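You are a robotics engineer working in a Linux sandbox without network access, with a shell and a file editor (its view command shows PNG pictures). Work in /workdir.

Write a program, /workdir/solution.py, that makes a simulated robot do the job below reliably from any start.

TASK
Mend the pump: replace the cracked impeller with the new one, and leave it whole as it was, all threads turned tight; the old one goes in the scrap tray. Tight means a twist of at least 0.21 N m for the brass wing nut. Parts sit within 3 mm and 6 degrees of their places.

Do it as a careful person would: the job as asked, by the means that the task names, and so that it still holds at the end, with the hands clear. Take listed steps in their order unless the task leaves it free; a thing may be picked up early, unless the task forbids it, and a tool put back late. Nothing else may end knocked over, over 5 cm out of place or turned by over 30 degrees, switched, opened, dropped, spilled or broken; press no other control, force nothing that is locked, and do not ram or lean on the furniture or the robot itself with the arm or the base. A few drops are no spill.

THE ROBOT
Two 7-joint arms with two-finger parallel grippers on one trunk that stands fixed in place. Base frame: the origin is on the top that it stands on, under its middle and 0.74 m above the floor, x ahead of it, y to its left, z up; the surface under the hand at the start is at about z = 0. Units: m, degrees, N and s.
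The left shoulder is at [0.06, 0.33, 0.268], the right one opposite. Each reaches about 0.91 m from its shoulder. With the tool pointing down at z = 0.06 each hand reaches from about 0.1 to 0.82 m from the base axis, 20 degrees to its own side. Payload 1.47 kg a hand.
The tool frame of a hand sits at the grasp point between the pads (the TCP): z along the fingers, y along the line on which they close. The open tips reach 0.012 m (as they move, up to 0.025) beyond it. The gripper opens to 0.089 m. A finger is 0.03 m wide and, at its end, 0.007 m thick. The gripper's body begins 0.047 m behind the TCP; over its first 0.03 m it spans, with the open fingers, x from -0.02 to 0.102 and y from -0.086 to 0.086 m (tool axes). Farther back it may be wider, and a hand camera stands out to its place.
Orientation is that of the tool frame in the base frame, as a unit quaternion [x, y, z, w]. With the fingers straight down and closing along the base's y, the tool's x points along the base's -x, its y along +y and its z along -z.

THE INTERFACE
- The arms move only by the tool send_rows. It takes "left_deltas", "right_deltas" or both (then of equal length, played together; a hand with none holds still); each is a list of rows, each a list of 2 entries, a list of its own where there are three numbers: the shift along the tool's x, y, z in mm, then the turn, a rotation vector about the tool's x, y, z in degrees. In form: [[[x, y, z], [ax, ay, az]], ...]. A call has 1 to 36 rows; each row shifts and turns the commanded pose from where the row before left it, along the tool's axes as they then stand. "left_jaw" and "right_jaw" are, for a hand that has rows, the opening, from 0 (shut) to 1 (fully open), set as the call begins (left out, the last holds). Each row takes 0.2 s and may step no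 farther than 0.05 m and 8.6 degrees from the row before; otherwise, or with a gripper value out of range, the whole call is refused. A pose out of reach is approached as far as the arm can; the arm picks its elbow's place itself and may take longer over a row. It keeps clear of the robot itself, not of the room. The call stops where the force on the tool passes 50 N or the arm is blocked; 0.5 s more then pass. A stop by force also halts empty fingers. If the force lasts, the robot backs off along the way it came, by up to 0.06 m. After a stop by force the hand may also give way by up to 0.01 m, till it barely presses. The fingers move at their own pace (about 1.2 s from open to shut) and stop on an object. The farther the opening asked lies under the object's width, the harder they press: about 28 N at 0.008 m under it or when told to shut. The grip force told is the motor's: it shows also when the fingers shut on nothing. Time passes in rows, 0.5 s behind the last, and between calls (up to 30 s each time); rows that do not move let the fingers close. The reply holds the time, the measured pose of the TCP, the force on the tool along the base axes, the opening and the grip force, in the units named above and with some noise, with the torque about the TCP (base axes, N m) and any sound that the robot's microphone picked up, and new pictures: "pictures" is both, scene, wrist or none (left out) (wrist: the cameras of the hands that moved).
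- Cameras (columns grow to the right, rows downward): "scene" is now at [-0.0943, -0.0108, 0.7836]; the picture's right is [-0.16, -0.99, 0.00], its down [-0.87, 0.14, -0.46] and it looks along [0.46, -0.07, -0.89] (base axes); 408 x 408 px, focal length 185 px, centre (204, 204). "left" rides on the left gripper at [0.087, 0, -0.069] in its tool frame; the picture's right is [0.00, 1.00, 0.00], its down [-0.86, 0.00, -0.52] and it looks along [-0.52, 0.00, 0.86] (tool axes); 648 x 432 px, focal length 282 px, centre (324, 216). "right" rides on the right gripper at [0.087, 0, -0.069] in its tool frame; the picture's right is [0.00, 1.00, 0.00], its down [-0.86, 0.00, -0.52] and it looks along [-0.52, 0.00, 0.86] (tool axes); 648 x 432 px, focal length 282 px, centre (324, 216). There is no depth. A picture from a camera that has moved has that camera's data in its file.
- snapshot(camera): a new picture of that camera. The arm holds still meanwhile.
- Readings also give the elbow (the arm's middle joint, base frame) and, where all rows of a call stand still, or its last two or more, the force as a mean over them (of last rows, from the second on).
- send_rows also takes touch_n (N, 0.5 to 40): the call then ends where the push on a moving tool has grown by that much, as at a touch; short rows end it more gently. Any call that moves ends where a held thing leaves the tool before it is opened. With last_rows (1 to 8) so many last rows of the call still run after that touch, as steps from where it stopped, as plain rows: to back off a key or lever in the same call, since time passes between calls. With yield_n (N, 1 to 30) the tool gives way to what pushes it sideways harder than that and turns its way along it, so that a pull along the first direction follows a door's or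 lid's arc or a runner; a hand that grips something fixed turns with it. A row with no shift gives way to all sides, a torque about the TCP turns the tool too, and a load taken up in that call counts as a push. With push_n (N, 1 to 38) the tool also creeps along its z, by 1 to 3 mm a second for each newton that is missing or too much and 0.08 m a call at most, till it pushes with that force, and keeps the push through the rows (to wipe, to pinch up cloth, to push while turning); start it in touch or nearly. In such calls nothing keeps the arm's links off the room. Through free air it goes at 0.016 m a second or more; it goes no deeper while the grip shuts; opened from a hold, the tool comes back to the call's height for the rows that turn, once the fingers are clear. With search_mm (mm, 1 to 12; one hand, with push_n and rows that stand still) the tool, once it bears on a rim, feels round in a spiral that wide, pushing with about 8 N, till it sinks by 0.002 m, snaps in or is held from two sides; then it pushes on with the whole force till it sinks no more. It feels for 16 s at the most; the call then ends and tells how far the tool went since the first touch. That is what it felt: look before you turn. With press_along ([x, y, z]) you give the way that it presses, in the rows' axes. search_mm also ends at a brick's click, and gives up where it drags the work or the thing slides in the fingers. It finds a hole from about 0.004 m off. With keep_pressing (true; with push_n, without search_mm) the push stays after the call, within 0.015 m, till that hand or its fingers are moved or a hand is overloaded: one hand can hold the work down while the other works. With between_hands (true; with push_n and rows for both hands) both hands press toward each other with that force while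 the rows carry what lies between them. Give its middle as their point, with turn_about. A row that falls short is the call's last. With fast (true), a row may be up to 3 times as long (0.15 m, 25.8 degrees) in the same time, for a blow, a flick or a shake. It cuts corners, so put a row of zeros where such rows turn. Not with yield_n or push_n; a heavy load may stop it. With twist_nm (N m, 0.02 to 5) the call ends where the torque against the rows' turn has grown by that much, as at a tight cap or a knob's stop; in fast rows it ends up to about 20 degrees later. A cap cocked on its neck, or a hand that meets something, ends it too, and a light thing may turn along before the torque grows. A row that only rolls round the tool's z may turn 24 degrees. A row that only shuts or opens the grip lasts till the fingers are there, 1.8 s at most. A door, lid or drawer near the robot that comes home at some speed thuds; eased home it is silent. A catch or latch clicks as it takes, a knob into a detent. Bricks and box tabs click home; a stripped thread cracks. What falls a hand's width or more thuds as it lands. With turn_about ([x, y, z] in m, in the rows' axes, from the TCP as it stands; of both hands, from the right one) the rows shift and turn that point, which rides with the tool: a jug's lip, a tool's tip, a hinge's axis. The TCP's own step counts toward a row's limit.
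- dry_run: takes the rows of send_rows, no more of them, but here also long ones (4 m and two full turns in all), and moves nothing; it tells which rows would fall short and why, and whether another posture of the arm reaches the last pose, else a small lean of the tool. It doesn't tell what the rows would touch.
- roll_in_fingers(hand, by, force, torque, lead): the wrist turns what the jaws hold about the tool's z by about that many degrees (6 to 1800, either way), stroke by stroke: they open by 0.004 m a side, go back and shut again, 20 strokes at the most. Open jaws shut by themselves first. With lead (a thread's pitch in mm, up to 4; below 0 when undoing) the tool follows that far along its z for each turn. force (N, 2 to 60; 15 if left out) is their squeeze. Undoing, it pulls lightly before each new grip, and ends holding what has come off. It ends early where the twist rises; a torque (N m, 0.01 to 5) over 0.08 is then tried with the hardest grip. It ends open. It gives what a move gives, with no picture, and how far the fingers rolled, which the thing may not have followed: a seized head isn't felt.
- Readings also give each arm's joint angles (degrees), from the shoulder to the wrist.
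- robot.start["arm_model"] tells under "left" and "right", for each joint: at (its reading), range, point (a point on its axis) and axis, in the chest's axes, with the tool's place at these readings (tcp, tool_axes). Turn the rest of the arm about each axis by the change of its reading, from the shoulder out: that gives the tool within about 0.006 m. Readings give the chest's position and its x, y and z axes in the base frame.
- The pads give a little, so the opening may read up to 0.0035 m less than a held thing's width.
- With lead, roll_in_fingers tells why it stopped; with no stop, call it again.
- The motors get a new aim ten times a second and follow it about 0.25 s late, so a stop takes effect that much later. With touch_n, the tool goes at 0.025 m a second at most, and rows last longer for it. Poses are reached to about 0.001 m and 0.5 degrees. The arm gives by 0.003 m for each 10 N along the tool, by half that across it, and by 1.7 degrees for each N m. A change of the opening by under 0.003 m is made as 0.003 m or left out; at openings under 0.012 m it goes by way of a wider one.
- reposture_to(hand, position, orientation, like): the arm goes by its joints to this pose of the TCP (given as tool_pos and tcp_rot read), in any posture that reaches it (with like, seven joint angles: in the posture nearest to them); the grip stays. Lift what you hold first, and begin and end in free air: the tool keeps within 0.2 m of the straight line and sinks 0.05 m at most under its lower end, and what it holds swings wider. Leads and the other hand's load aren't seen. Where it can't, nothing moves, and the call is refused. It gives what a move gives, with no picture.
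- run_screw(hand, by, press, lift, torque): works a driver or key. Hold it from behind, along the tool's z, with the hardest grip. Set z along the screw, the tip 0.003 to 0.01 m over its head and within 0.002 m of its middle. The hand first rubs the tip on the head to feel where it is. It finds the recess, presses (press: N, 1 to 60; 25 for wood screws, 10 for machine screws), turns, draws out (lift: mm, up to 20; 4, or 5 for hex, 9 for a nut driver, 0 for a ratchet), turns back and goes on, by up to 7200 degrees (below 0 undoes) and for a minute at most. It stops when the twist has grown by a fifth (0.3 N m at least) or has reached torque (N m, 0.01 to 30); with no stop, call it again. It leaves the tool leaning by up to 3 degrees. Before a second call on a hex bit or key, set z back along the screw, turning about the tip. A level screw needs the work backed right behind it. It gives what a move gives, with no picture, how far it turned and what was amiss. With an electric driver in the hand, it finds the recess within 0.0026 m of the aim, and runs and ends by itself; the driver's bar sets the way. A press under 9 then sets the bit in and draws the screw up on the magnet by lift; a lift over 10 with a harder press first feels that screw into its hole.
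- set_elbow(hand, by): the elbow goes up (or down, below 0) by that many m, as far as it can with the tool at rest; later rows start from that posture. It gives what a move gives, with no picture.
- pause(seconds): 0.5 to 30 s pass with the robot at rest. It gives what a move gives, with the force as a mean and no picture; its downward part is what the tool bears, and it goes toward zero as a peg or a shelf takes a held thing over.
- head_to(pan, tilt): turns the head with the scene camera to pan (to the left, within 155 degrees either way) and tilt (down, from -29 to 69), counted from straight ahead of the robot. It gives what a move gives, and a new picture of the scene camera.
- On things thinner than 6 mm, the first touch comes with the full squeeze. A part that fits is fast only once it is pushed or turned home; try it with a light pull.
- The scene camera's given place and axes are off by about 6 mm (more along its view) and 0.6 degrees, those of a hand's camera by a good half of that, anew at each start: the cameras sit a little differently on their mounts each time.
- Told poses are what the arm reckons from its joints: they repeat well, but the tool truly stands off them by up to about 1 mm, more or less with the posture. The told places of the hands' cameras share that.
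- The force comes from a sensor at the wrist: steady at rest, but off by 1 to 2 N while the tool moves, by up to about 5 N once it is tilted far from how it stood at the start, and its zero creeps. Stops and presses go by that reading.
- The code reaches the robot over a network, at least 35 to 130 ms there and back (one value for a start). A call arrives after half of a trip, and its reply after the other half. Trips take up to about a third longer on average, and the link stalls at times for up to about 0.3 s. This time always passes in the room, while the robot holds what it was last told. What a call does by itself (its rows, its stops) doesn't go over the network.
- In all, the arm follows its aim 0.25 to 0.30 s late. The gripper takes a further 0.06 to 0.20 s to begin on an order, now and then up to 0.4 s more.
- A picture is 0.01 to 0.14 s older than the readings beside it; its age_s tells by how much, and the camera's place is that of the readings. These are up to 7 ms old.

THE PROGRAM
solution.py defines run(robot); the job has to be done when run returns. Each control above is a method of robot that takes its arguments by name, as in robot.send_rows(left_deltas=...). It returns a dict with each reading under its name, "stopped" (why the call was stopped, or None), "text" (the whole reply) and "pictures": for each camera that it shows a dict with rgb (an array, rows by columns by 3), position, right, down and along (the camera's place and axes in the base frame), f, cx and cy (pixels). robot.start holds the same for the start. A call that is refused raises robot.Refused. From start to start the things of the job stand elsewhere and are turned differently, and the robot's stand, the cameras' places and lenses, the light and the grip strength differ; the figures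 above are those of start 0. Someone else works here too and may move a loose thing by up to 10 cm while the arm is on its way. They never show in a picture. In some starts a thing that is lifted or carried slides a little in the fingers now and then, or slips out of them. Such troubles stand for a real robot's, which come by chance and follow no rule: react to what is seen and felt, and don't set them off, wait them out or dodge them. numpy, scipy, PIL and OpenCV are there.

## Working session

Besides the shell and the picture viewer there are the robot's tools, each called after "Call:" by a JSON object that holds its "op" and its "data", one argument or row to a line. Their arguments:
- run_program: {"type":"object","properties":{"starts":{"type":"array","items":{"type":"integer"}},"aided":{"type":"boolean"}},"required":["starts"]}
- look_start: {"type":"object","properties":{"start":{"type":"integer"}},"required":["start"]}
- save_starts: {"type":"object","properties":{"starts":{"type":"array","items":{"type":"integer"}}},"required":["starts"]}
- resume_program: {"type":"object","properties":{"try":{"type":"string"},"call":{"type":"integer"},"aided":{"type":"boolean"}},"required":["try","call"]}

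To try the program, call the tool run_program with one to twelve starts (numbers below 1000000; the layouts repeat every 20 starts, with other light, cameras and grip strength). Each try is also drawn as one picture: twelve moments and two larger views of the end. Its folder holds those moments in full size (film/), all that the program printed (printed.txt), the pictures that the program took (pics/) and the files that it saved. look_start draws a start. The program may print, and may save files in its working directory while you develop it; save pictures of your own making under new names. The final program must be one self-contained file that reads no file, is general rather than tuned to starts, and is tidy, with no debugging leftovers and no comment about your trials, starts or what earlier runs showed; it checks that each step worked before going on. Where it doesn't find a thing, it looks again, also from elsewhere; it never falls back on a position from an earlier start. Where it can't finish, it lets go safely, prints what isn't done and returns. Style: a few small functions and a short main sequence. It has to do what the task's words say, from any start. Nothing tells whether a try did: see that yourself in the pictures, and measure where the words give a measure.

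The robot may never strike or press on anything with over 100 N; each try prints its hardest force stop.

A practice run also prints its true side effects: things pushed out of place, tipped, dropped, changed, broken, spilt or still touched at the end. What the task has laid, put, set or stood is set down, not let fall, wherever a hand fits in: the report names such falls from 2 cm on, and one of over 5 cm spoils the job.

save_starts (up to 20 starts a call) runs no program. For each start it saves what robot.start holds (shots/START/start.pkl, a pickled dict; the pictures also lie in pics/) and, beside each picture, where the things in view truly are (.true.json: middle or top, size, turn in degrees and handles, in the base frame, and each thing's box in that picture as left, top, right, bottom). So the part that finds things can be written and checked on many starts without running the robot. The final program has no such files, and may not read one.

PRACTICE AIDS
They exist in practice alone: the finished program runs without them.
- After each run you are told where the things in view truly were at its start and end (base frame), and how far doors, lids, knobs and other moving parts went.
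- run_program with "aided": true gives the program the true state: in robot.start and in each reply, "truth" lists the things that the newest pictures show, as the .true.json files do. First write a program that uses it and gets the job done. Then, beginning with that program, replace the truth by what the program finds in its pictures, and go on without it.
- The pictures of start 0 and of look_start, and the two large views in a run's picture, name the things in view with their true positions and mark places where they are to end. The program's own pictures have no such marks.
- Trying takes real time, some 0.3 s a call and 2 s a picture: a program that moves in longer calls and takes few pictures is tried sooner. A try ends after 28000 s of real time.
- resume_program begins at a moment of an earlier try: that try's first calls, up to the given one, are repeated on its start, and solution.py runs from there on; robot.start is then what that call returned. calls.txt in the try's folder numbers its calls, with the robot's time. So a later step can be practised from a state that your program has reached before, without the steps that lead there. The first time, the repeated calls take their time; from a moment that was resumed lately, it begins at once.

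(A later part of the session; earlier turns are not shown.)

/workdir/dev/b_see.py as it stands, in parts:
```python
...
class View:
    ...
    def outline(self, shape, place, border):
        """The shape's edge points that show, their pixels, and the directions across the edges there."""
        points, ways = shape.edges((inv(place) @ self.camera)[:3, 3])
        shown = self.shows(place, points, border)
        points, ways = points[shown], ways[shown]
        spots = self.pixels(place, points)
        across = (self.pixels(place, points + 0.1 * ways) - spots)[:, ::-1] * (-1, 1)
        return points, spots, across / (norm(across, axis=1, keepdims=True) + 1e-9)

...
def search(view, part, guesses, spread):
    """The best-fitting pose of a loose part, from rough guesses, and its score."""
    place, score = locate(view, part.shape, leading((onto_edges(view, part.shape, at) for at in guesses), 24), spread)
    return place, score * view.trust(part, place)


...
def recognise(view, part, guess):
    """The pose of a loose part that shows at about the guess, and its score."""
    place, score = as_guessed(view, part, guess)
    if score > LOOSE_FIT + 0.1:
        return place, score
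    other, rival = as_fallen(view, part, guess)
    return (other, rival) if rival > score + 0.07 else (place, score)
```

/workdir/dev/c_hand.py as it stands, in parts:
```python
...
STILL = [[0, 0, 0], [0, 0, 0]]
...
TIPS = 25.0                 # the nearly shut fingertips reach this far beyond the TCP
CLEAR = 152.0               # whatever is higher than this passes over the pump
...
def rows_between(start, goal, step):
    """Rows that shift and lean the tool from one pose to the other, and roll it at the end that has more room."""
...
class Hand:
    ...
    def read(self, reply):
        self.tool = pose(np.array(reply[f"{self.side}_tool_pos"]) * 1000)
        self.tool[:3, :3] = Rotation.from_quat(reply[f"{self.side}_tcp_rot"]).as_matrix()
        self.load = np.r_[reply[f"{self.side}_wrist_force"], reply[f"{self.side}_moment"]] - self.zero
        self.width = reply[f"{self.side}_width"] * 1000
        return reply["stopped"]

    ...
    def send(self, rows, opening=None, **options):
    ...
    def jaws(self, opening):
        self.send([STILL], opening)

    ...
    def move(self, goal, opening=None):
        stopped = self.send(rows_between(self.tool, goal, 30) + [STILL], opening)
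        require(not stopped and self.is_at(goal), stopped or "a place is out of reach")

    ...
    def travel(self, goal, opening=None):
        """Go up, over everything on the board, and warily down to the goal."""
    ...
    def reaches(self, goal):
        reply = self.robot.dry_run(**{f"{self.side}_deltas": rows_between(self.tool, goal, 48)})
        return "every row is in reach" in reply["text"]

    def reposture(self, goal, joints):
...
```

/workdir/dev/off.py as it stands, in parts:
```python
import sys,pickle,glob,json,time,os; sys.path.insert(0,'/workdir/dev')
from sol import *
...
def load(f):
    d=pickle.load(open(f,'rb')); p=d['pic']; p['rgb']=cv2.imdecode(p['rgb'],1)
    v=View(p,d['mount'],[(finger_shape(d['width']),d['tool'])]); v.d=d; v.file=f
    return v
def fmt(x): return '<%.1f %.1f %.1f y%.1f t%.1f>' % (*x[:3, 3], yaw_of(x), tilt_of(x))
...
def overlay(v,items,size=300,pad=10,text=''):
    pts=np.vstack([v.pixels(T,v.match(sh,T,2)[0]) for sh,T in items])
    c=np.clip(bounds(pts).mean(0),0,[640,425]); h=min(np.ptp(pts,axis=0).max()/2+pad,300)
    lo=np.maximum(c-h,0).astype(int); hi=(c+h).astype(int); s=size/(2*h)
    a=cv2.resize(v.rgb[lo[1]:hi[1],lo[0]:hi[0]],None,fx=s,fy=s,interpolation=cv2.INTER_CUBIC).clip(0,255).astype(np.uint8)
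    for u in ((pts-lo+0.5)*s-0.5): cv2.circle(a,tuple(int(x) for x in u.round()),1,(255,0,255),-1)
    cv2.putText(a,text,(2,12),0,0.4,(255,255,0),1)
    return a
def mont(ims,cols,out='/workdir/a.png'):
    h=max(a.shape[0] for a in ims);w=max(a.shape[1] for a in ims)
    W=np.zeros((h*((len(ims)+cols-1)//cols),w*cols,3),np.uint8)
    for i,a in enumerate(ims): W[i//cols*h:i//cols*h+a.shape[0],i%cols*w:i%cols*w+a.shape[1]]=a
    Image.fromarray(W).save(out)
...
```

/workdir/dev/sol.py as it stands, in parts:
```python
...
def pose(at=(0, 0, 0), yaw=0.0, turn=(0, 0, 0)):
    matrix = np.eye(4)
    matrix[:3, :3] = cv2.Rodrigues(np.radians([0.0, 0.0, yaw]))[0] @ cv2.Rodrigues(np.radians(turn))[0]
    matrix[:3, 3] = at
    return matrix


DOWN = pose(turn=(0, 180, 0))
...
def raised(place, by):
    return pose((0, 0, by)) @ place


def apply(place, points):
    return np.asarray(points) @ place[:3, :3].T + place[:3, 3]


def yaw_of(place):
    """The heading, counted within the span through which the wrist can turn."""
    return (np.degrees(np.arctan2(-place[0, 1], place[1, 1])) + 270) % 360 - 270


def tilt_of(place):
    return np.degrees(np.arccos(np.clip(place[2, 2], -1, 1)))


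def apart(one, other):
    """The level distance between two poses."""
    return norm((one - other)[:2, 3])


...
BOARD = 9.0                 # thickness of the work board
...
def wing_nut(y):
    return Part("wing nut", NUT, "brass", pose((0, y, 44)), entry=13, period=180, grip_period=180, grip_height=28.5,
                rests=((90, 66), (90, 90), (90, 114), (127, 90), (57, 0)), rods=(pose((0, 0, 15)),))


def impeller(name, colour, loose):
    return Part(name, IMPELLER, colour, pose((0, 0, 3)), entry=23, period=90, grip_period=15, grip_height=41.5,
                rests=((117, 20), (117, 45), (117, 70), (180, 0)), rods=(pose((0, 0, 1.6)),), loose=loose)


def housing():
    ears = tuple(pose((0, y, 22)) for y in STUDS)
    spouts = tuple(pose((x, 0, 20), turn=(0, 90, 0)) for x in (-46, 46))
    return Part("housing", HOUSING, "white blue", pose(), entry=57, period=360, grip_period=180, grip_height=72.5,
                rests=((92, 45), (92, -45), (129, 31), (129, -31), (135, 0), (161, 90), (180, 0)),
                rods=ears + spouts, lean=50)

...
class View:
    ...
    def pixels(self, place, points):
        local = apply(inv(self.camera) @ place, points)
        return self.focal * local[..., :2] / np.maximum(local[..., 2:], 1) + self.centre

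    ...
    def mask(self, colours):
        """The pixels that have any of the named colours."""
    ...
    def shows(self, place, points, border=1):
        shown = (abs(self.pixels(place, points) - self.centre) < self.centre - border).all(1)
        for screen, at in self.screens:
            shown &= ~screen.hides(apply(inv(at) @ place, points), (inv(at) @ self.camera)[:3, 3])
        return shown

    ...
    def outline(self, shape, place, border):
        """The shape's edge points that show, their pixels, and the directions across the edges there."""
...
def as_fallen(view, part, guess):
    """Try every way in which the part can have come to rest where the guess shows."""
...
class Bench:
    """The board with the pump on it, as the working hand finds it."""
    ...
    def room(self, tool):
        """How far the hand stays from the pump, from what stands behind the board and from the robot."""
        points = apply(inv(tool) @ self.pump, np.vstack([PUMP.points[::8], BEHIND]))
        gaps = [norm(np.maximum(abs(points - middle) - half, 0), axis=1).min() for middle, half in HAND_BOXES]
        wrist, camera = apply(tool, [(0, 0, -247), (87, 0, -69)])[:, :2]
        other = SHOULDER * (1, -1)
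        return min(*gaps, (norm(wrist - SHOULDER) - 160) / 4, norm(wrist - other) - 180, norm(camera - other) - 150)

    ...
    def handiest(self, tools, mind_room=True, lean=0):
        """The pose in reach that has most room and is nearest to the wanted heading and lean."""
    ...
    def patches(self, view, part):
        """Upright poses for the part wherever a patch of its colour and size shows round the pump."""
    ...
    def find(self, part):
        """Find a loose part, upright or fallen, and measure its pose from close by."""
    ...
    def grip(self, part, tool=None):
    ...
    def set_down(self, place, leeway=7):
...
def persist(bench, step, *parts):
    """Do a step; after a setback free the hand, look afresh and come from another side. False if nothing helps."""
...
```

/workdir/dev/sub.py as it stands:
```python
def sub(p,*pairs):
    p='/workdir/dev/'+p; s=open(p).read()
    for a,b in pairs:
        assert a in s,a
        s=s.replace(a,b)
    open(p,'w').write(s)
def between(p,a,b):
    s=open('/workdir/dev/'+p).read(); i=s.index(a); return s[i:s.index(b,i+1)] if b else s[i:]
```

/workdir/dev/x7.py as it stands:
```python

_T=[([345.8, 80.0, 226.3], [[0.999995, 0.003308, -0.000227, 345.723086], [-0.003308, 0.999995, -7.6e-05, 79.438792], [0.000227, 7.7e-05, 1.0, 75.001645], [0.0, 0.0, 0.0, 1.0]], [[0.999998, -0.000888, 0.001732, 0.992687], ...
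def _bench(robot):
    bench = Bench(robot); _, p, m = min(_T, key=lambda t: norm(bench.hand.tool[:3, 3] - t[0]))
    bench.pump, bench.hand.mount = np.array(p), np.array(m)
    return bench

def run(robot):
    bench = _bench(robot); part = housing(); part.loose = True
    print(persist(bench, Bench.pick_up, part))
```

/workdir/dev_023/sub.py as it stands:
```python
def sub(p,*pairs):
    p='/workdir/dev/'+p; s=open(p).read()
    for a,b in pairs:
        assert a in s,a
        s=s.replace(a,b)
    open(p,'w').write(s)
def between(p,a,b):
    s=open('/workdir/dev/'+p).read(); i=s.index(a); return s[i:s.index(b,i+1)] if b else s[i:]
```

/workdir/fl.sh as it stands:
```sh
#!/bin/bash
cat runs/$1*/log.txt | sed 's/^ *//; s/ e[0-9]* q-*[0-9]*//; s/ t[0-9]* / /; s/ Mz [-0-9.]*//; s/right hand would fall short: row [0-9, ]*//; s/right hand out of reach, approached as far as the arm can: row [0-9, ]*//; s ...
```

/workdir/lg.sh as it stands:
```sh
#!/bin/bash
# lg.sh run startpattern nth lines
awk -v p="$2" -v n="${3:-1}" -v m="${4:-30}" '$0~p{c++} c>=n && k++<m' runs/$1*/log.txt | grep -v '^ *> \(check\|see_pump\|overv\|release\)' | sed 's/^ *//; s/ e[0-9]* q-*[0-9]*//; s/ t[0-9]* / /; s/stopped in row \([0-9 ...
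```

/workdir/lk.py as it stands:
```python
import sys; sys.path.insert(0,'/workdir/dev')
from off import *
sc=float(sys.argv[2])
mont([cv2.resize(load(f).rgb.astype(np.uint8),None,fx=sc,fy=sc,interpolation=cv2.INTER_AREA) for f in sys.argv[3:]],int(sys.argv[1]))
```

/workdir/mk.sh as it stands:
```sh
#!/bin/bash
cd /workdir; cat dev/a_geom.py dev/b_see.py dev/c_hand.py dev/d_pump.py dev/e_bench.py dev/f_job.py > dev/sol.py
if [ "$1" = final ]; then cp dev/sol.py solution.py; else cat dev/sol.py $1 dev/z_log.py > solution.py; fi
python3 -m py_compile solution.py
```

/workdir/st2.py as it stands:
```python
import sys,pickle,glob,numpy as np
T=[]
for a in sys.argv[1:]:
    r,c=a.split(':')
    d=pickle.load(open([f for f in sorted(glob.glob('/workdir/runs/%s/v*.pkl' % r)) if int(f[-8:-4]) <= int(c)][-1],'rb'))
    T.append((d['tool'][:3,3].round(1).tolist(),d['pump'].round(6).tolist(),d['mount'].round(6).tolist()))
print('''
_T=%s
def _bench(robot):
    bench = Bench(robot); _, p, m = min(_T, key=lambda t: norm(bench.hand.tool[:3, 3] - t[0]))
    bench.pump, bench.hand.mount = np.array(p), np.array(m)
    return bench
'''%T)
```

```bash
cd /workdir && cat > t32.py <<'E'
import sys; sys.path.insert(0,'/workdir/dev')
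from off import *
ims=[]
h=housing()
for n,at in ((6,(212.7,177.4,9)),(18,(212.7,-148.6,9)),(66,(287,-193,9)),(25,(169,176,0)),(37,(212,-120,9)),(46,(212,-182,9))):
    v=load('runs/030_start74/v%04d.pkl'%n)
    b=Bench.__new__(Bench); b.pump=v.d['pump']
    sp=b.patches(v,h) if n!=66 else [pose(at)]
    s=min(sp,key=lambda s:apart(s,pose(at)))
    p,sc=as_fallen(v,h,s)
    pts=0.8*h.shape.points+0.2*h.shape.middle
    c,r=v.pixels(p,pts[v.shows(p,pts)]).round().astype(int).T
    print(n,fmt(s),fmt(p),sc,len(c)/len(pts),v.mask(h.colour)[r,c].mean(),len(v.outline(h.shape,p,2)[0]))
    ims.append(overlay(v,[(h.shape,p)],330,text='%.2f'%sc))
mont(ims,3)
E
python3 t32.py
```

```text
6 <190.1 192.0 9.0 y-0.2 t0.0> <212.7 177.4 72.9 y-176.6 t92.7> 0.7353421720400377 0.9731543624161074 0.35421455938697316 410
18 <264.9 -176.3 9.0 y-0.2 t0.0> <212.7 -148.6 50.9 y2.1 t87.6> 0.5632953334526932 1.0 0.1040268456375839 568
66 <287.0 -193.0 9.0 y0.0 t0.0> <273.0 -190.4 61.6 y-247.1 t126.8> 0.5003468676315558 0.9983221476510067 0.13370681605975723 366
25 <166.1 188.0 -0.0 y-0.2 t0.0> <169.8 176.0 59.7 y34.6 t160.1> 0.7816329868098137 0.7416107382550335 0.6186525892408246 441
37 <212.0 -132.2 9.0 y-0.3 t0.0> <212.4 -120.0 41.8 y-2.3 t87.5> 0.5446252738834018 0.8879567486950037 0.6052907831198824 383
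46 <263.7 -176.5 9.0 y-0.3 t0.0> <211.8 -182.6 70.9 y1.8 t87.5> 0.5369012966542004 1.0 0.16722595078299776 542
```

View /workdir/a.png

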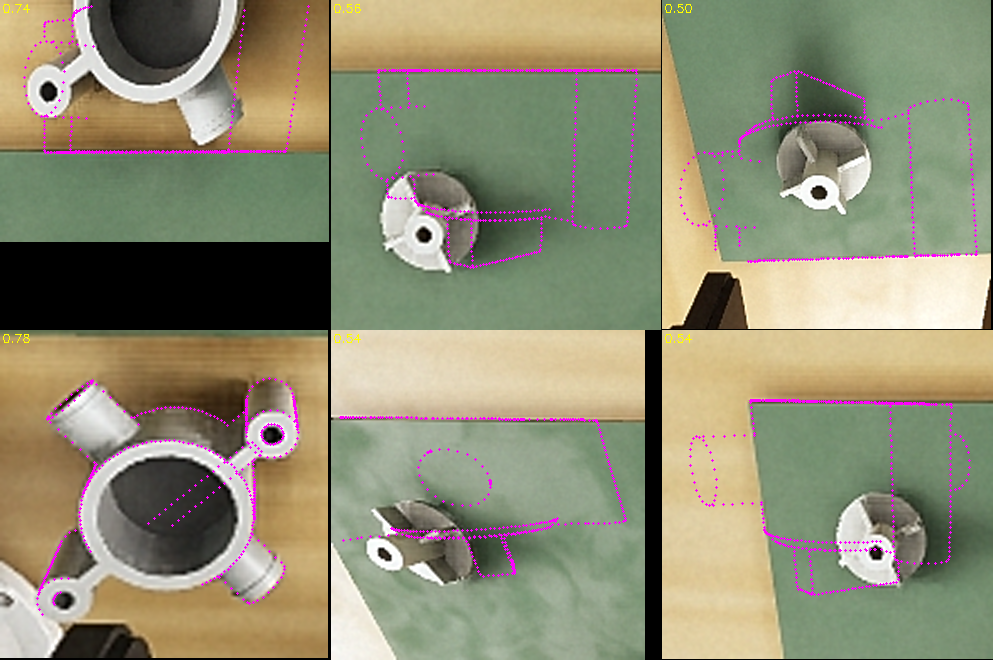

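```bash
cd /workdir && grep -A8 "> find " runs/027_start80/log.txt | head -24 | cut -c1-160
```

```text
 > find #112 . wing nut
      dry every row is in reach
  > look_down #113 . <338.6 -43.6 37.5 y-0.1 t180.0>
      #114 t196 move <338.7 -43.1 110.4 y-0.3 t0.1> F 0.0 0.4 -0.4 Mz -0.01 w59.7 g0 e563 q-135
    LOOK v0115 
  = locate ['NUT'] 12 <338.6 -42.3 9.0 y-90.1 t0.0> -> (<338.6 -42.5 9.0 y-15.8 t0.0>, 0.79)
> remove_nut #115 . wing nut housing
 > free_places #115 . housing wing nut
  > overview #115 .
--
 > find #210 . wing nut
      dry every row is in reach
  > look_down #211 . <294.9 224.7 37.5 y-0.1 t180.0>
      #212 t366 move <294.9 224.7 109.7 y0.1 t0.1> F -0.1 0.0 -0.2 Mz -0.01 w59.7 g0 e471 q-97
    LOOK v0213 
  = locate ['NUT'] 12 <296.4 224.7 9.0 y-90.1 t0.0> -> (<296.4 224.4 9.0 y-13.6 t0.0>, 0.77)
> remove_housing #213 . housing
 > free_places #213 . housing
  > overview #213 .
--
 > find #232 . housing
      dry every row is in reach
  > look_down #233 . <250.6 -79.2 81.5 y-0.1 t180.0>
      #234 t404 move <250.8 -79.2 117.1 y-0.5 t0.3> F -0.2 0.4 0.1 Mz -0.02 w60.0 g0 e552 q-142
```

```bash
cd /workdir && nproc && cat > t31.py <<'E'
import sys; sys.path.insert(0,'/workdir/dev')
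from off import *
import re,collections,multiprocessing as mp
jobs=[]
for f in sorted(sum((glob.glob('runs/%s*/log.txt'%r) for r in sys.argv[1:]),[])):
    L=open(f).read().split('\n')
    for i,l in enumerate(L):
        if '> find ' in l: name=l.split(' . ')[-1]
        if re.search('> look_(down|at)',l):
            vf=None
            for m in L[i+1:i+14]:
                g=re.search(r'LOOK (v\d+)',m)
                if g: vf=g[1]
                g=re.search(r"= locate \['(\w+)'\] \d+ <(.*)> -> \(<(.*)>, ([\d.]+)\)",m)
                if g:
                    n=lambda s:[float(x) for x in re.findall(r'-?[\d.]+',s)]
                    if g[1] not in('PUMP','MOTOR'): jobs.append((f[:-7]+vf+'.pkl',name,n(g[2]),n(g[3]),float(g[4])))
                    break
P={'wing nut':wing_nut(47),'housing':housing(),'new impeller':impeller('n','white',True),'cracked impeller':impeller('o','brown',True)}
def work(j):
    f,name,g,r,s=j; v=load(f); p=P[name]
    pl,sc=recognise(v,p,pose(g[:3],g[3]+min(90,p.period/2)))
    pts=0.8*p.shape.points+0.2*p.shape.middle
    c,rr=v.pixels(pl,pts[v.shows(pl,pts)]).round().astype(int).T
    return name,f[5:],s,sc,v.mask(p.colour)[rr,c].sum()/len(pts),norm(pl[:3,3]-r[:3]),abs((yaw_of(pl)-r[3]+45)%90-45),tilt_of(pl)
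with mp.Pool(4) as pool: R=pool.map(work,jobs)
for k in P:
    A=[r for r in R if r[0]==k and r[2]>0.48]; M=np.array([r[2:] for r in A])
    print(k,len(A),'min',M.min(0),'med',np.median(M,0),'max',M.max(0))
    for r in R:
        if r[0]==k and (r[3]<0.6 or r[5]>0.7 or r[2]<=0.48): print('   ',r[1],np.array(r[2:]))
E
export OMP_NUM_THREADS=1; time python3 t31.py 023 024 027
python3 - <<'E'
import sys; sys.path.insert(0,'dev')
from sub import *
sub('b_see.py',
('''        shown = self.shows(place, points, border)
        points, ways = points[shown], ways[shown]
        spots = self.pixels(place, points)
''','''        spots, shown = self.pixels(place, points), np.flatnonzero(self.shows(place, points, border))
        shown = shown[np.sort(np.unique(spots[shown] // 2 @ (1, 4096), return_index=True)[1])]
        points, ways, spots = points[shown], ways[shown], spots[shown]
'''),
('''"""The shape's edge points that show, their pixels, and the directions across the edges there."""''',
 '''"""The shape's edge points that show apart, their pixels, and the directions across the edges there."""'''))
E
./mk.sh; python3 t31.py 023 024 027; python3 t32.py
```

```text
2
wing nut 33 min [0.67 0.66 0.17 0.01 0.   0.  ] med [0.76 0.76 0.72 0.05 0.07 0.  ] max [0.82 0.84 0.84 0.11 0.64 0.  ]
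    027_start84/v0390.pkl [ 0.06  0.    0.   12.75 38.57  0.  ]
housing 16 min [0.62 0.62 0.45 0.01 0.   0.  ] med [0.71 0.71 0.55 0.04 0.03 0.  ] max [0.75 0.75 0.73 0.07 0.04 0.  ]
new impeller 8 min [0.62 0.62 0.44 0.02 0.   0.  ] med [0.72 0.72 0.95 0.06 0.03 0.  ] max [0.77 0.77 1.   0.12 0.15 0.  ]
cracked impeller 8 min [0.73 0.73 0.82 0.01 0.   0.  ] med [0.79 0.78 0.96 0.04 0.02 0.  ] max [0.84 0.84 0.98 0.06 0.08 0.  ]
wing nut 33 min [0.67 0.66 0.16 0.03 0.01 0.  ] med [0.76 0.77 0.73 0.08 0.15 0.  ] max [0.82 0.84 0.83 0.31 1.85 0.  ]
    027_start84/v0390.pkl [ 0.06  0.    0.   12.73 35.26  0.  ]
housing 16 min [0.62 0.62 0.45 0.01 0.01 0.  ] med [0.71 0.71 0.55 0.04 0.02 0.  ] max [0.75 0.75 0.73 0.08 0.06 0.  ]
new impeller 8 min [0.62 0.64 0.44 0.04 0.01 0.  ] med [0.72 0.74 0.95 0.08 0.06 0.  ] max [0.77 0.8  1.   0.13 0.14 0.  ]
cracked impeller 8 min [0.73 0.77 0.82 0.02 0.03 0.  ] med [0.79 0.8  0.96 0.04 0.1  0.  ] max [0.84 0.87 0.97 0.09 0.2  0.  ]
6 <190.1 192.0 9.0 y-0.2 t0.0> <212.6 177.9 72.9 y-177.0 t92.4> 0.4173670708348629 0.9748322147651006 0.331229680627271 171
18 <264.9 -176.3 9.0 y-0.2 t0.0> <254.4 -211.2 77.9 y77.0 t104.6> 0.39628999060641296 1.0 0.13646532438478748 264
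66 <287.0 -193.0 9.0 y0.0 t0.0> <281.0 -195.9 54.2 y89.7 t126.9> 0.2987031246841692 1.0 0.17020879940343028 323
25 <166.1 188.0 -0.0 y-0.2 t0.0> <169.9 176.0 59.7 y34.2 t160.0> 0.7594430618612128 0.7486950037285608 0.6197709163346613 250
37 <212.0 -132.2 9.0 y-0.3 t0.0> <212.3 -121.3 41.9 y-2.5 t87.7> 0.40397168727975014 0.8657718120805369 0.6149870801033591 232
46 <263.7 -176.5 9.0 y-0.3 t0.0> <213.3 -184.9 50.8 y-2.3 t87.3> 0.3055740814506269 1.0 0.09153616703952275 287
real	0m9.051s
user	0m16.097s
sys	0m0.652s
```

```bash
cd /workdir && python3 - <<'E'
import sys; sys.path.insert(0,'dev')
from sub import *
sub('c_hand.py',
('''        reply = self.robot.dry_run(**{f"{self.side}_deltas": rows_between(self.tool, goal, 48)})
        return "every row is in reach" in reply["text"]
''','''        over = raised(goal, max(CLEAR + TIPS - goal[2, 3], 0))
        rows = rows_between(self.tool, over, 48) + rows_between(over, goal, 48)
        return "every row is in reach" in self.robot.dry_run(**{f"{self.side}_deltas": rows})["text"]
'''))
E
./mk.sh dev/x7.py
```

```text
(no output)
```

Call:
{"op": "resume_program", "data": {
  "try": "024_start74",
  "call": 250,
  "aided": true
}}

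```text
start 74: the program ran to its end; ended at 924 s after 168 calls; force stops 0; side effects: none; picture: runs/031_start74/film.png
truly, at the start (base frame, m): new impeller middle [0.27, -0.177, 0.023], turned -156.0 degrees; pump housing middle [0.345, 0.08, 0.106], turned -90.0 degrees; brass wing nut middle [0.345, 0.127, 0.129], turned -90.0 degrees; brass wing nut middle [0.345, 0.033, 0.129], turned -90.0 degrees; scrap tray top [0.4, -0.087, 0.013], turned 28.0 degrees; pump motor middle [0.345, 0.08, 0.071], turned -90.0 degrees; green work board middle [0.365, 0.08, 0.005], turned -90.0 degrees; scrap tray middle [0.4, -0.087, 0.02], turned 28.0 degrees; drain pump leaflet middle [0.615, 0.08, 0.133], turned -90.0 degrees
truly, at the end (base frame, m): new impeller middle [0.27, -0.177, 0.023], turned -156.0 degrees; pump housing middle [0.162, 0.185, 0.031], turned -56.0 degrees; brass wing nut middle [0.298, -0.052, 0.02], turned -16.0 degrees; brass wing nut middle [0.257, -0.012, 0.02], turned -16.0 degrees; cracked impeller middle [0.345, 0.08, 0.092], turned -90.0 degrees; scrap tray top [0.4, -0.087, 0.013], turned 28.0 degrees; pump motor middle [0.345, 0.08, 0.071], turned -90.0 degrees; green work board middle [0.365, 0.08, 0.005], turned -90.0 degrees; scrap tray middle [0.4, -0.087, 0.02], turned 28.0 degrees; yellow t-shirt middle [0.324, 0.614, 0.032], its own corners (two of the hem, then the upper outer ends) [[0.235, 0.606, 0.002], [0.309, 0.619, 0.001], [0.368, 0.516, 0.001], [0.265, 0.69, 0.001]], the middle of its top edge [0.411, 0.591, 0.002], 22% lying open; drain pump leaflet middle [0.615, 0.08, 0.133], turned -90.0 degrees
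Setback: the housing is not to be seen
Setback: the housing is not to be seen
Setback: the housing is not to be seen
Setback: the housing is not to be seen
Setback: the housing is not to be seen
Setback: the housing is not to be seen
Setback: the housing is not to be seen
False
```

```bash
cd /workdir && grep -v "locate\|LOOK" runs/031_start74/log.txt | head -24 | cut -c1-200 | sed 's/right hand would fall short: row [0-9, ]*//'; grep -c "dry every" runs/031_start74/log.txt; cat > t33.py <<'E'
import glob,json,re
for s in range(20):
    f=glob.glob('shots/%d/pics/*scene*.true.json'%s)
    if f:
        d=json.load(open(f[0])); d=d if isinstance(d,list) else d.get('things',d)
        print(s,[(t['name'][:12],[round(x*1000) for x in t.get('centre',t.get('middle',[0]))][:2]) for t in d if any(k in t['name'] for k in('motor','board','new imp'))])
E
python3 t33.py
```

```text
> pick_up #0 . housing
 > find #0 . housing
  > overview #0 . -80 0
      #1 t420 move <285.4 0.2 275.3 y-0.2 t0.3> F -0.2 -0.2 0.5 Mz 0.0 w88.8 g0 e558 q-135
  > look_at #2 . housing <168.8 177.2 59.8 y34.0 t159.7>
      dry (row 13: the arm would meet the other arm; short by 0.038 m and 4.0 degrees; another posture of the arm reaches the last pose)
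      dry (row 13: the arm would meet the other arm; short by 0.034 m and 2.0 degrees; another posture of the arm reaches the last pose)
      dry (row 13: the arm would meet the other arm; short by 0.019 m and 0.0 degrees; another posture of the arm reaches the last pose)
   !! look_at Trouble('a place is out of reach')
  > overview #5 . 60 0
      #6 t432 move <285.6 139.2 274.2 y0.3 t0.3> F 0.1 -0.3 0.5 Mz 0.0 w88.8 g0 e547 q-109
  > look_at #7 . housing <168.1 177.4 61.2 y-145.8 t175.8>
      dry (row 11: the arm would meet the other arm; short by 0.026 m and 2.0 degrees; another posture of the arm reaches the last pose)
      dry (row 11: the arm would meet the other arm; short by 0.007 m and 0.0 degrees; another posture of the arm reaches the last pose)
      dry (row 11: the arm would meet the other arm; short by 0.037 m and 5.0 degrees; another posture of the arm reaches the last pose)
   !! look_at Trouble('a place is out of reach')
  > overview #10 . -220 0
      #11 t444 move <285.2 -141.0 276.2 y-0.2 t0.1> F 0.0 -0.3 0.5 Mz 0.01 w88.8 g0 e524 q-154
  > look_at #12 . housing <257.9 -211.3 78.0 y-257.5 t105.0>
      dry every row is in reach
      #14 t456 move <257.9 -188.4 176.7 y-77.4 t0.3> F 0.1 -0.4 0.6 Mz 0.01 w60.1 g0 e469 q-94
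      #15 t458 feel <258.4 -188.7 155.7 y-77.3 t0.4> F 0.1 -0.2 0.7 Mz 0.01 w60.1 g0 e478 q-95
  > overview #16 . -40 -180
      #17 t462 move <258.3 -189.1 178.0 y-77.3 t0.2> F 0.0 -0.3 0.5 Mz 0.01 w60.1 g0 e473 q-94
5
0 [('new impeller', [189, -133]), ('pump motor', [295, 80]), ('green work b', [315, 80])]
1 [('new impeller', [270, -192]), ('pump motor', [345, 80]), ('green work b', [365, 80])]
2 [('new impeller', [261, 90]), ('pump motor', [345, 30]), ('green work b', [365, 30])]
3 [('new impeller', [224, -148]), ('pump motor', [295, 80]), ('green work b', [315, 80])]
4 [('new impeller', [244, -108]), ('pump motor', [295, 130]), ('green work b', [315, 130])]
5 [('new impeller', [197, -100]), ('pump motor', [295, 130]), ('green work b', [315, 130])]
6 [('new impeller', [184, -137]), ('pump motor', [295, 80]), ('green work b', [315, 80])]
7 [('new impeller', [252, -267]), ('pump motor', [295, -20]), ('green work b', [315, -20])]
8 [('new impeller', [179, -23]), ('pump motor', [295, 180]), ('green work b', [315, 180])]
9 [('new impeller', [236, -61]), ('pump motor', [345, 130]), ('green work b', [365, 130])]
10 [('new impeller', [281, -54]), ('pump motor', [345, 130]), ('green work b', [365, 130])]
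11 [('new impeller', [253, -155]), ('pump motor', [345, 130]), ('green work b', [365, 130])]
12 [('new impeller', [280, -143]), ('pump motor', [345, 130]), ('green work b', [365, 130])]
13 [('new impeller', [320, -146]), ('pump motor', [345, 130]), ('green work b', [365, 130])]
14 [('new impeller', [270, -177]), ('pump motor', [345, 80]), ('green work b', [365, 80])]
15 [('new impeller', [308, -37]), ('pump motor', [345, 130]), ('green work b', [365, 130])]
16 [('new impeller', [320, -297]), ('pump motor', [345, -20]), ('green work b', [365, -20])]
17 [('new impeller', [216, -262]), ('pump motor', [295, -20]), ('green work b', [315, -20])]
18 [('new impeller', [230, -244]), ('pump motor', [295, -20]), ('green work b', [315, -20])]
19 [('new impeller', [173, -213]), ('pump motor', [295, -20]), ('green work b', [315, -20])]
```

```bash
cd /workdir && for r in runs/02[347]*; do awk '/> remove_housing/{f=1} f&&/= free_places/{print FILENAME, $0; exit}' $r/log.txt; done | sed 's/.log.txt *= free_places (</ /' | awk '{printf "%s %d %d d=%d; ", $1,$2,$3,sqrt(($2-60)^2+($3-330)^2)}'; echo; python3 st2.py 027_start80:236 027_start81:247 027_start82:249 027_start83:254 027_start84:242 > dev/x8head.txt; for s in 80 81 82 83 84; do grep -h "> scrap_imp" runs/027_start$s/log.txt | head -1; done
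```

```text
runs/023_start60 242 -75 d=445; runs/023_start63 231 -60 d=426; runs/023_start64 231 -9 d=380; runs/023_start65 231 -10 d=380; runs/023_start66 238 -72 d=439; runs/023_start67 243 147 d=258; runs/024_start63 227 -36 d=402; runs/024_start68 235 31 d=345; runs/024_start69 277 14 d=382; runs/024_start70 441 25 d=488; runs/024_start71 296 -30 d=431; runs/024_start72 297 -29 d=430; runs/024_start73 280 -14 d=409; runs/024_start74 294 243 d=249; runs/024_start75 272 30 d=367; runs/024_start76 297 -179 d=561; runs/024_start77 349 184 d=323; runs/024_start78 242 147 d=258; runs/027_start79 382 -163 d=590; runs/027_start80 250 -79 d=451; runs/027_start81 292 240 d=249; runs/027_start82 292 -130 d=515; runs/027_start83 230 -61 d=426; runs/027_start84 230 -14 d=384; runs/027_start85 227 13 d=358; runs/027_start86 239 -72 d=440; 
> scrap_impeller #236 . cracked impeller
> scrap_impeller #247 . cracked impeller
> scrap_impeller #249 . cracked impeller
> scrap_impeller #254 . cracked impeller
> scrap_impeller #242 . cracked impeller
```

```bash
cd /workdir && cat dev/x8head.txt > dev/x8.py && cat >> dev/x8.py <<'E'
def _tip(bench, part, rng, spot, drop):
    hand = bench.hand
    for _ in range(60):
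        a = rng.uniform(0, 2 * np.pi); t = rng.uniform(50, 62)
        tool = pose(turn=(t * np.cos(a), t * np.sin(a), 0)) @ pose(yaw=rng.uniform(-120, 0)) @ DOWN
        pts = apply(tool @ hand.grasp, part.shape.points)
        tool = pose((*(spot[:2, 3] - pts.mean(0)[:2]), BOARD + drop - pts[:, 2].min())) @ tool
        if bench.room(tool) > 20 and apply(tool, [(110, 0, -69), (0, 80, -60), (0, -80, -60)])[:, 2].min() > 45 and hand.reaches(tool): break
    hand.travel(tool)
    hand.jaws(60); part.place = None
    hand.send([STILL] * 4)
    hand.move(raised(hand.tool, 80))

def run(robot):
    bench = _bench(robot); part = housing(); part.loose = True; hand = bench.hand
    rng = np.random.default_rng(int(bench.pump[0, 3] * 1000))
    for k in range(4):
        print(persist(bench, Bench.pick_up, part), end=' ')
        if k == 0: spot = part.place
        if not hand.held or k == 3: break
        _tip(bench, part, rng, spot, rng.uniform(30, 70))
E
./mk.sh dev/x8.py
```

```text
(no output)
```

Call:
{"op": "resume_program", "data": {
  "try": "027_start80",
  "call": 236,
  "aided": true
}}

```text
start 80: the program ran to its end; ended at 509 s after 67 calls; force stops 0; side effects: pump housing is still touched; picture: runs/032_start80/film.png
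truly, at the start (base frame, m): new impeller middle [0.189, -0.133, 0.023], turned 38.0 degrees; pump housing middle [0.295, 0.08, 0.106], turned -90.0 degrees; brass wing nut middle [0.295, 0.127, 0.129], turned -90.0 degrees; brass wing nut middle [0.295, 0.033, 0.129], turned -90.0 degrees; scrap tray top [0.37, -0.145, 0.013], turned -90.0 degrees; drain pump leaflet middle [0.565, 0.08, 0.133], turned -90.0 degrees; pump motor middle [0.295, 0.08, 0.071], turned -90.0 degrees; green work board middle [0.315, 0.08, 0.005], turned -90.0 degrees; scrap tray middle [0.37, -0.145, 0.02], turned -90.0 degrees
truly, at the end (base frame, m): new impeller middle [0.189, -0.133, 0.023], turned 38.0 degrees; pump housing middle [0.225, -0.083, 0.04], turned -171.0 degrees; brass wing nut middle [0.296, 0.224, 0.02], turned -14.0 degrees; brass wing nut middle [0.338, -0.043, 0.02], turned -17.0 degrees; cracked impeller middle [0.295, 0.08, 0.092], turned -90.0 degrees; scrap tray top [0.375, -0.147, 0.013], turned -93.0 degrees; scrap tray middle [0.375, -0.147, 0.02], turned -93.0 degrees; pump motor middle [0.295, 0.08, 0.071], turned -90.0 degrees; green work board middle [0.315, 0.08, 0.005], turned -90.0 degrees; drain pump leaflet middle [0.565, 0.08, 0.133], turned -90.0 degrees; yellow t-shirt middle [0.274, 0.614, 0.032], its own corners (two of the hem, then the upper outer ends) [[0.185, 0.606, 0.002], [0.259, 0.619, 0.001], [0.318, 0.516, 0.001], [0.215, 0.69, 0.001]], the middle of its top edge [0.361, 0.591, 0.002], 22% lying open
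True True True True
```

```bash
cd /workdir && cat > tl.sh <<'E'
#!/bin/bash
# tl.sh run name : truth of a part at each look + main events
cat runs/$1*/log.txt | sed 's/^ *//' | awk -v n="$2" '/^LOOK/{k=split($0,a,/; |v[0-9]+ /); for(i=2;i<=k;i++) if(a[i]~n) print "  T",$2,a[i]; next} /^> (stand_up|_tip|grip |look_at|pick_up)|^!! (grip|stand|find|look|free)|stopped in row/{print}' | sed 's/ e[0-9]* q-*[0-9]*//; s/ t[0-9]* / /; s/ Mz [-0-9.]*//; s/stopped in row \([0-9]*\) (right hand): the \([a-z]*\).*/STOP\1 \2/' | cut -c1-130
E
chmod +x tl.sh; ./tl.sh 032 housing
```

```text
> pick_up #0 . housing
  T v0003 pump housing [250, -79, 40] y-90 t0
> look_at #3 . housing <249.2 -79.0 9.0 y-0.2 t0.0>
> grip #7 . housing
> pick_up #19 . housing
  T v0021 pump housing [268, -82, 40] y-116 t0
> look_at #21 . housing <266.8 -80.9 9.0 y-25.7 t0.0>
> grip #25 . housing
> pick_up #37 . housing
  T v0039 pump housing [243, -71, 40] y-101 t0
> look_at #39 . housing <242.4 -70.8 9.0 y-11.1 t0.0>
> grip #43 . housing
> pick_up #55 . housing
  T v0057 pump housing [225, -83, 40] y-171 t0
> look_at #57 . housing <224.2 -82.2 9.0 y-80.7 t0.0>
> grip #61 . housing
```

```bash
cd /workdir && cat dev/x8head.txt > dev/x8.py && cat >> dev/x8.py <<'E'
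def _tip(bench, part, rng, spot, drop, lean):
    hand = bench.hand
    bench.set_down(spot)
    bench.find(part)
    tips = raised(part.place, part.grip_height - TIPS)
    tool = bench.handiest([tips @ pose((0, 0, 4), yaw, (0, lean, 0)) @ raised(DOWN, TIPS) for yaw in range(0, 360, part.grip_period)])
    bench.grip(part, tool)
    for _ in range(200):
        tool = pose(yaw=rng.uniform(-180, 0), turn=(rng.uniform(-25, 25), rng.uniform(60, 76), 0)) @ DOWN
        pts = apply(tool @ hand.grasp, part.shape.points)
        tool = pose((*(spot[:2, 3] - pts.mean(0)[:2]), BOARD + drop - pts[:, 2].min())) @ tool
        if bench.room(tool) > 20 and apply(tool, [(110, 0, -69), (0, 80, -60), (0, -80, -60)])[:, 2].min() > 40 and hand.reaches(tool): break
    else: raise Exception('no tip pose')
    hand.travel(tool)
    hand.jaws(60); part.place = None
    hand.send([STILL] * 4)
    hand.move(raised(hand.tool, 60) @ pose((0, 0, -30)))

def run(robot):
    bench = _bench(robot); part = housing(); part.loose = True; hand = bench.hand
    rng = np.random.default_rng(int(bench.pump[0, 3] * 1000))
    for k in range(4):
        print(persist(bench, Bench.pick_up, part), end=' ')
        if k == 0: spot = part.place
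        if not hand.held or k == 3: break
        _tip(bench, part, rng, spot, rng.uniform(15, 50), -30)
E
./mk.sh dev/x8.py
```

```text
(no output)
```

Call:
{"op": "resume_program", "data": {
  "try": "027_start80",
  "call": 236,
  "aided": true
}}

```text
start 80: the program ran to its end; ended at 451 s after 34 calls; force stops 0; side effects: none; picture: runs/033_start80/film.png
truly, at the start (base frame, m): new impeller middle [0.189, -0.133, 0.023], turned 38.0 degrees; pump housing middle [0.295, 0.08, 0.106], turned -90.0 degrees; brass wing nut middle [0.295, 0.127, 0.129], turned -90.0 degrees; brass wing nut middle [0.295, 0.033, 0.129], turned -90.0 degrees; scrap tray top [0.37, -0.145, 0.013], turned -90.0 degrees; drain pump leaflet middle [0.565, 0.08, 0.133], turned -90.0 degrees; pump motor middle [0.295, 0.08, 0.071], turned -90.0 degrees; green work board middle [0.315, 0.08, 0.005], turned -90.0 degrees; scrap tray middle [0.37, -0.145, 0.02], turned -90.0 degrees
truly, at the end (base frame, m): new impeller middle [0.189, -0.133, 0.023], turned 38.0 degrees; pump housing middle [0.251, -0.079, 0.04], turned -90.0 degrees; brass wing nut middle [0.296, 0.224, 0.02], turned -14.0 degrees; brass wing nut middle [0.338, -0.043, 0.02], turned -17.0 degrees; cracked impeller middle [0.295, 0.08, 0.092], turned -90.0 degrees; scrap tray top [0.37, -0.145, 0.013], turned -90.0 degrees; pump motor middle [0.295, 0.08, 0.071], turned -90.0 degrees; green work board middle [0.315, 0.08, 0.005], turned -90.0 degrees; yellow t-shirt middle [0.274, 0.614, 0.032], its own corners (two of the hem, then the upper outer ends) [[0.185, 0.606, 0.002], [0.259, 0.619, 0.001], [0.318, 0.516, 0.001], [0.215, 0.69, 0.001]], the middle of its top edge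 [0.361, 0.591, 0.002], 22% lying open; drain pump leaflet middle [0.565, 0.08, 0.133], turned -90.0 degrees; scrap tray middle [0.37, -0.145, 0.02], turned -90.0 degrees
True   ~~~~~~~^^^^^^^^^^^^^^^^^^^^^^^^^^^^^^^^^^^^^^^^^^^^^^^^^^^^^^^^^^^^^^^^^^^^
  File "solution.py", line 24, in require
    raise Trouble(complaint)
<run_path>.Trouble: the fingers missed the housing
```

```bash
cd /workdir && ./tl.sh 033 housing
```

```text
> pick_up #0 . housing
  T v0003 pump housing [250, -79, 40] y-90 t0
> look_at #3 . housing <248.9 -79.1 9.0 y-0.1 t0.0>
> grip #7 . housing
  T v0014 pump housing [249, -80, 75] y-90 t0
#15 feel <250.8 -78.3 81.1 y-0.0 t0.5> F 0.3 0.0 0.4 w12.1 g28 STOP14 force
> look_at #17 . housing <249.7 -79.1 9.0 y-0.0 t0.0>
  T v0021 pump housing [250, -79, 40] y-90 t0
> grip #22 . housing <238.0 -78.7 82.1 y-0.1 t150.0>
!! grip Trouble('the fingers missed the housing')
  T v0032 pump housing [251, -79, 40] y-90 t0
```

```bash
cd /workdir && sed -i 's/pose((0, 0, 4), yaw/pose((0, 0, 7), yaw/' dev/x8.py && ./mk.sh dev/x8.py && cat > t34.py <<'E'
import sys; sys.path.insert(0,'/workdir/dev')
from off import *
for part in (wing_nut(0),housing(),impeller('i','white',True)):
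    tips = raised(pose(), part.grip_height - TIPS); W=[]
    for yaw in range(0, 360, part.grip_period):
        for lean in (0,12,24):
            tool=tips @ pose((0, 0, lean / 4), yaw, (0, lean, 0)) @ raised(DOWN, TIPS)
            points = apply(inv(tool), part.shape.points)
            W.append(np.ptp(points[(abs(points) < (15, 25, TIPS)).all(1), 1]))
    print(part.name,min(W),max(W))
E
python3 t34.py
```

```text
wing nut 17.0 17.0
housing 11.8 11.800000000000004
i 14.999999999999996 15.000000000000004
```

Call:
{"op": "resume_program", "data": {
  "try": "027_start80",
  "call": 236,
  "aided": true
}}

```text
start 80: the program ran to its end; ended at 571 s after 88 calls; force stops 0; side effects: none; picture: runs/034_start80/film.png
truly, at the start (base frame, m): new impeller middle [0.189, -0.133, 0.023], turned 38.0 degrees; pump housing middle [0.295, 0.08, 0.106], turned -90.0 degrees; brass wing nut middle [0.295, 0.127, 0.129], turned -90.0 degrees; brass wing nut middle [0.295, 0.033, 0.129], turned -90.0 degrees; scrap tray top [0.37, -0.145, 0.013], turned -90.0 degrees; drain pump leaflet middle [0.565, 0.08, 0.133], turned -90.0 degrees; pump motor middle [0.295, 0.08, 0.071], turned -90.0 degrees; green work board middle [0.315, 0.08, 0.005], turned -90.0 degrees; scrap tray middle [0.37, -0.145, 0.02], turned -90.0 degrees
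truly, at the end (base frame, m): new impeller middle [0.189, -0.133, 0.023], turned 38.0 degrees; pump housing middle [0.371, -0.311, 0.031], turned -120.0 degrees; brass wing nut middle [0.296, 0.224, 0.02], turned -14.0 degrees; brass wing nut middle [0.338, -0.043, 0.02], turned -17.0 degrees; cracked impeller middle [0.295, 0.08, 0.092], turned -90.0 degrees; scrap tray top [0.371, -0.145, 0.013], turned -90.0 degrees; pump motor middle [0.295, 0.08, 0.071], turned -90.0 degrees; green work board middle [0.315, 0.08, 0.005], turned -90.0 degrees; yellow t-shirt middle [0.274, 0.614, 0.032], its own corners (two of the hem, then the upper outer ends) [[0.185, 0.606, 0.002], [0.259, 0.619, 0.001], [0.318, 0.516, 0.001], [0.215, 0.69, 0.001]], the middle of its top edge [0.361, 0.591, 0.002], 22% lying open; drain pump leaflet middle [0.565, 0.08, 0.133], turned -90.0 degrees; scrap tray middle [0.371, -0.145, 0.02], turned -90.0 degrees
True Setback: something is in the hand's way
Setback: a place is out of reach
Setback: a place is out of reach
Setback: a place is out of reach
Setback: a place is out of reach
Setback: a place is out of reach
Setback: a place is out of reach
False 
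    ~~~~~~~^^^^^^^^^^^^^^^^^^^^^^^^^^^^^^^^^^^^^^^^^^^^^^^^^^^^^^^^^^^^^^^^^^^^^^^^
  File "solution.py", line 24, in require
    raise Trouble(complaint)
<run_path>.Trouble: a place is out of reach
```

```bash
cd /workdir && ./tl.sh 034 housing
```

```text
> pick_up #0 . housing
  T v0003 pump housing [250, -79, 40] y-90 t0
> look_at #3 . housing <249.0 -79.2 9.0 y-0.2 t0.0>
> grip #7 . housing
  T v0016 pump housing [250, -79, 75] y-90 t0
#17 feel <249.4 -78.7 81.9 y0.0 t0.4> F -0.5 0.0 1.1 w12.1 g27 STOP14 force
> look_at #19 . housing <249.7 -79.1 9.0 y-0.1 t0.0>
  T v0023 pump housing [250, -79, 40] y-90 t0
> grip #24 . housing <237.6 -78.5 85.1 y-0.1 t150.0>
> pick_up #36 . housing
  T v0039 pump housing [271, -114, 43] y-154 t128
> look_at #39 . housing <253.0 -95.9 62.4 y-64.2 t127.8>
> stand_up #43 . housing
> grip #47 . housing <275.9 -152.0 93.5 y-164.5 t130.0>
#56 feel <355.0 216.1 105.4 y-61.0 t50.2> F 1.6 1.4 -1.3 w20.1 g28 STOP21 force
!! stand_up Trouble("something is in the hand's way")
  T v0060 pump housing [209, 10, 219] y27 t78
!! free_hand Trouble('a place is out of reach')
  T v0064 pump housing [209, 11, 219] y27 t78
!! free_hand Trouble('a place is out of reach')
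  T v0068 pump housing [210, 11, 220] y27 t78
!! free_hand Trouble('a place is out of reach')
  T v0072 pump housing [210, 11, 219] y27 t78
!! free_hand Trouble('a place is out of reach')
  T v0076 pump housing [209, 10, 219] y27 t78
!! free_hand Trouble('a place is out of reach')
!! free_hand Trouble('a place is out of reach')
  T v0083 pump housing [262, -64, 248] y-104 t24
  T v0086 pump housing [371, -311, 31] y-120 t0
```

```bash
cd /workdir && ./lg.sh 034 '> stand_up' 1 50 190 | grep -v "shift"; python3 lk.py 3 0.6 runs/034_start80/v00{43,45,60}.pkl
```

```text
> stand_up #43 . housing
> free_places #43 . housing
#44 move <266.4 -109.4 177.1 y-63.9 t0.3> F 0.4 0.3 0.2 Mz -0.01 w60.0 g0
#45 move <235.8 0.3 275.4 y-0.3 t0.2> F -0.1 0.1 0.6 Mz -0.01 w88.7 g0
LOOK v0046 
= free_places (<351.3 260.4 9.0 y-0.1 t0.0>)
> grip_tipped #46 . housing
dry every row is in reach
> grip #47 . housing <275.9 -152.0 93.5 y-164.5 t130.0>
#48 move <288.7 -165.7 176.8 y-164.4 t50.0> F 0.9 -0.4 0.5 Mz 0.04 w34.0 g0
#49 feel <288.5 -166.0 109.6 y-164.7 t50.0> F 0.8 -0.2 0.6 Mz 0.06 w34.0 g0
#50 feel <275.8 -151.9 93.0 y-164.7 t50.0> F 1.0 -0.3 0.7 Mz 0.06 w34.0 g0
#51 jaws <275.8 -151.9 93.1 y-164.7 t50.0> F 0.9 -0.3 1.4 Mz 0.07 w20.1 g28
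dry right hand would fall short: row 12, 13, 14, 15, 16, 17, 18 (row 12: the arm is stretched; short by 0.007 m and 1.0 degrees; no clear posture reaches the last pose from here)
dry every row is in reach
#54 move <274.6 -152.5 235.8 y-164.6 t49.9> F 1.0 -0.4 -0.3 Mz 0.05 w20.1 g28
#55 move <353.5 218.1 238.1 y-61.5 t50.4> F 0.8 1.1 -1.4 Mz 0.0 w20.1 g28
#56 feel <355.0 216.1 105.4 y-61.0 t50.2> F 1.6 1.4 -1.3 Mz 0.08 w20.1 g28 STOP21 force
!! stand_up Trouble("something is in the hand's way")
!! pick_up Trouble("something is in the hand's way")
> free_hand #56 .
#57 feel <353.7 216.2 173.1 y-61.1 t50.3> F 0.5 0.9 -1.7 Mz -0.01 w20.1 g28
> free_places #57 . housing
#58 move <353.7 216.9 258.8 y-61.0 t50.2> F 0.6 0.7 -1.5 Mz 0.01 w20.1 g27
#59 move <235.0 0.2 275.0 y-0.0 t0.3> F 0.1 0.1 -0.6 Mz -0.02 w20.1 g28
LOOK v0060 pump housing [209, 10, 219] y27 t78
= free_places (<399.3 232.4 9.0 y-0.1 t0.0>)
> set_down #60 . <399.3 232.4 9.0 y-0.1 t0.0>
#61 move <241.1 16.0 274.4 y-177.9 t5.1> F 0.3 0.2 -1.0 Mz -0.02 w20.1 g28 right hand out of reach, approached as far as the arm can: row 9 (row 9: the arm would meet the robot's body; short
!! set_down Trouble('a place is out of reach')
!! free_hand Trouble('a place is out of reach')
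> free_hand #61 .
#62 feel <241.6 15.7 341.5 y-177.8 t5.1> F 0.3 0.5 -0.6 Mz -0.02 w20.1 g28
> free_places #62 . housing
#63 move <235.0 0.8 274.6 y-0.3 t0.1> F 0.2 0.6 -0.5 Mz -0.01 w20.1 g28
LOOK v0064 pump housing [209, 11, 219] y27 t78
= free_places (<399.3 232.4 9.0 y-0.1 t0.0>)
> set_down #64 . <399.3 232.4 9.0 y-0.1 t0.0>
#65 move <234.6 0.9 275.1 y-180.1 t0.3> F 0.1 0.1 -0.3 Mz -0.01 w20.1 g28 right hand out of reach, approached as far as the arm can: row 9 (row 9: the arm would meet the robot's body; short 
!! set_down Trouble('a place is out of reach')
!! free_hand Trouble('a place is out of reach')
> free_hand #65 .
#66 feel <234.5 0.9 342.2 y-180.0 t0.3> F 0.2 0.6 -0.6 Mz -0.01 w20.1 g28
> free_places #66 . housing
#67 move <235.8 1.2 275.6 y-0.3 t0.3> F 0.2 0.6 -0.5 Mz -0.01 w20.1 g28
LOOK v0068 pump housing [210, 11, 220] y27 t78Traceback (most recent call last):
  File "/workdir/lk.py", line 4, in <module>
    mont([cv2.resize(load(f).rgb.astype(np.uint8),None,fx=sc,fy=sc,interpolation=cv2.INTER_AREA) for f in sys.argv[3:]],int(sys.argv[1]))
                     ~~~~^^^
  File "/workdir/dev/off.py", line 6, in load
    d=pickle.load(open(f,'rb')); p=d['pic']; p['rgb']=cv2.imdecode(p['rgb'],1)
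                  ~~~~^^^^^^^^
FileNotFoundError: [Errno 2] No such file or directory: 'runs/034_start80/v0045.pkl'
```

```bash
cd /workdir && cat > t35.py <<'E'
import sys; sys.path.insert(0,'/workdir/dev')
from off import *
v=load('runs/034_start80/v0060.pkl'); g=v.d['grasp']; part=housing(); b=Bench.__new__(Bench); b.pump=v.d['pump']
v2=load('runs/034_start80/v0043.pkl'); part.place,s=recognise(v2,part,pose((253,-96,62),-64)); print(fmt(part.place),s)
axis = np.cross(part.place[2, :3], (0, 0, 1))
tipped = pose(turn=28 * axis / norm(axis))
toe = part.shape.points[apply(tipped, part.shape.points)[:, 2].argmin()]
tool = pose((*toe[:2], 0)) @ tipped @ pose(-toe) @ inv(g)
print(toe)
for yaw in range(0,360,90):
    t=pose((351.3,260.4,9))@pose(yaw=yaw)@tool
    print(fmt(t@DOWN),b.room(t),apply(t,[(102,0,-47),(102,0,-150),(0,0,-247)]).round().tolist())
E
python3 t35.py; ls runs/034_start80/film; grep -n "^56\|^ *56" runs/034_start80/calls.txt | head -3 | cut -c1-300
```

```text
<253.8 -96.3 62.5 y-64.2 t128.0> 0.6696017283168281
[  7.08 -52.43   0.  ]
<307.9 257.5 72.8 y-151.1 t50.2> -100.28099023303317 [[341.0, 345.0, 134.0], [271.0, 381.0, 200.0], [139.0, 343.0, 231.0]]
<354.2 217.0 72.8 y-61.1 t50.2> 0.0 [[266.0, 250.0, 134.0], [231.0, 180.0, 200.0], [269.0, 48.0, 231.0]]
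<394.7 263.3 72.8 y28.9 t50.2> 0.0 [[361.0, 175.0, 134.0], [432.0, 140.0, 200.0], [564.0, 178.0, 231.0]]
<348.4 303.8 72.8 y-241.1 t50.2> 44.57004518829633 [[436.0, 271.0, 134.0], [472.0, 341.0, 200.0], [434.0, 473.0, 231.0]]
00_406s.png
01_428s.png
02_428s.png
03_451s.png
04_476s.png
05_476s.png
06_504s.png
07_504s.png
08_531s.png
09_561s.png
10_561s.png
11_571s.png
56:56 93.1 s send_rows
```

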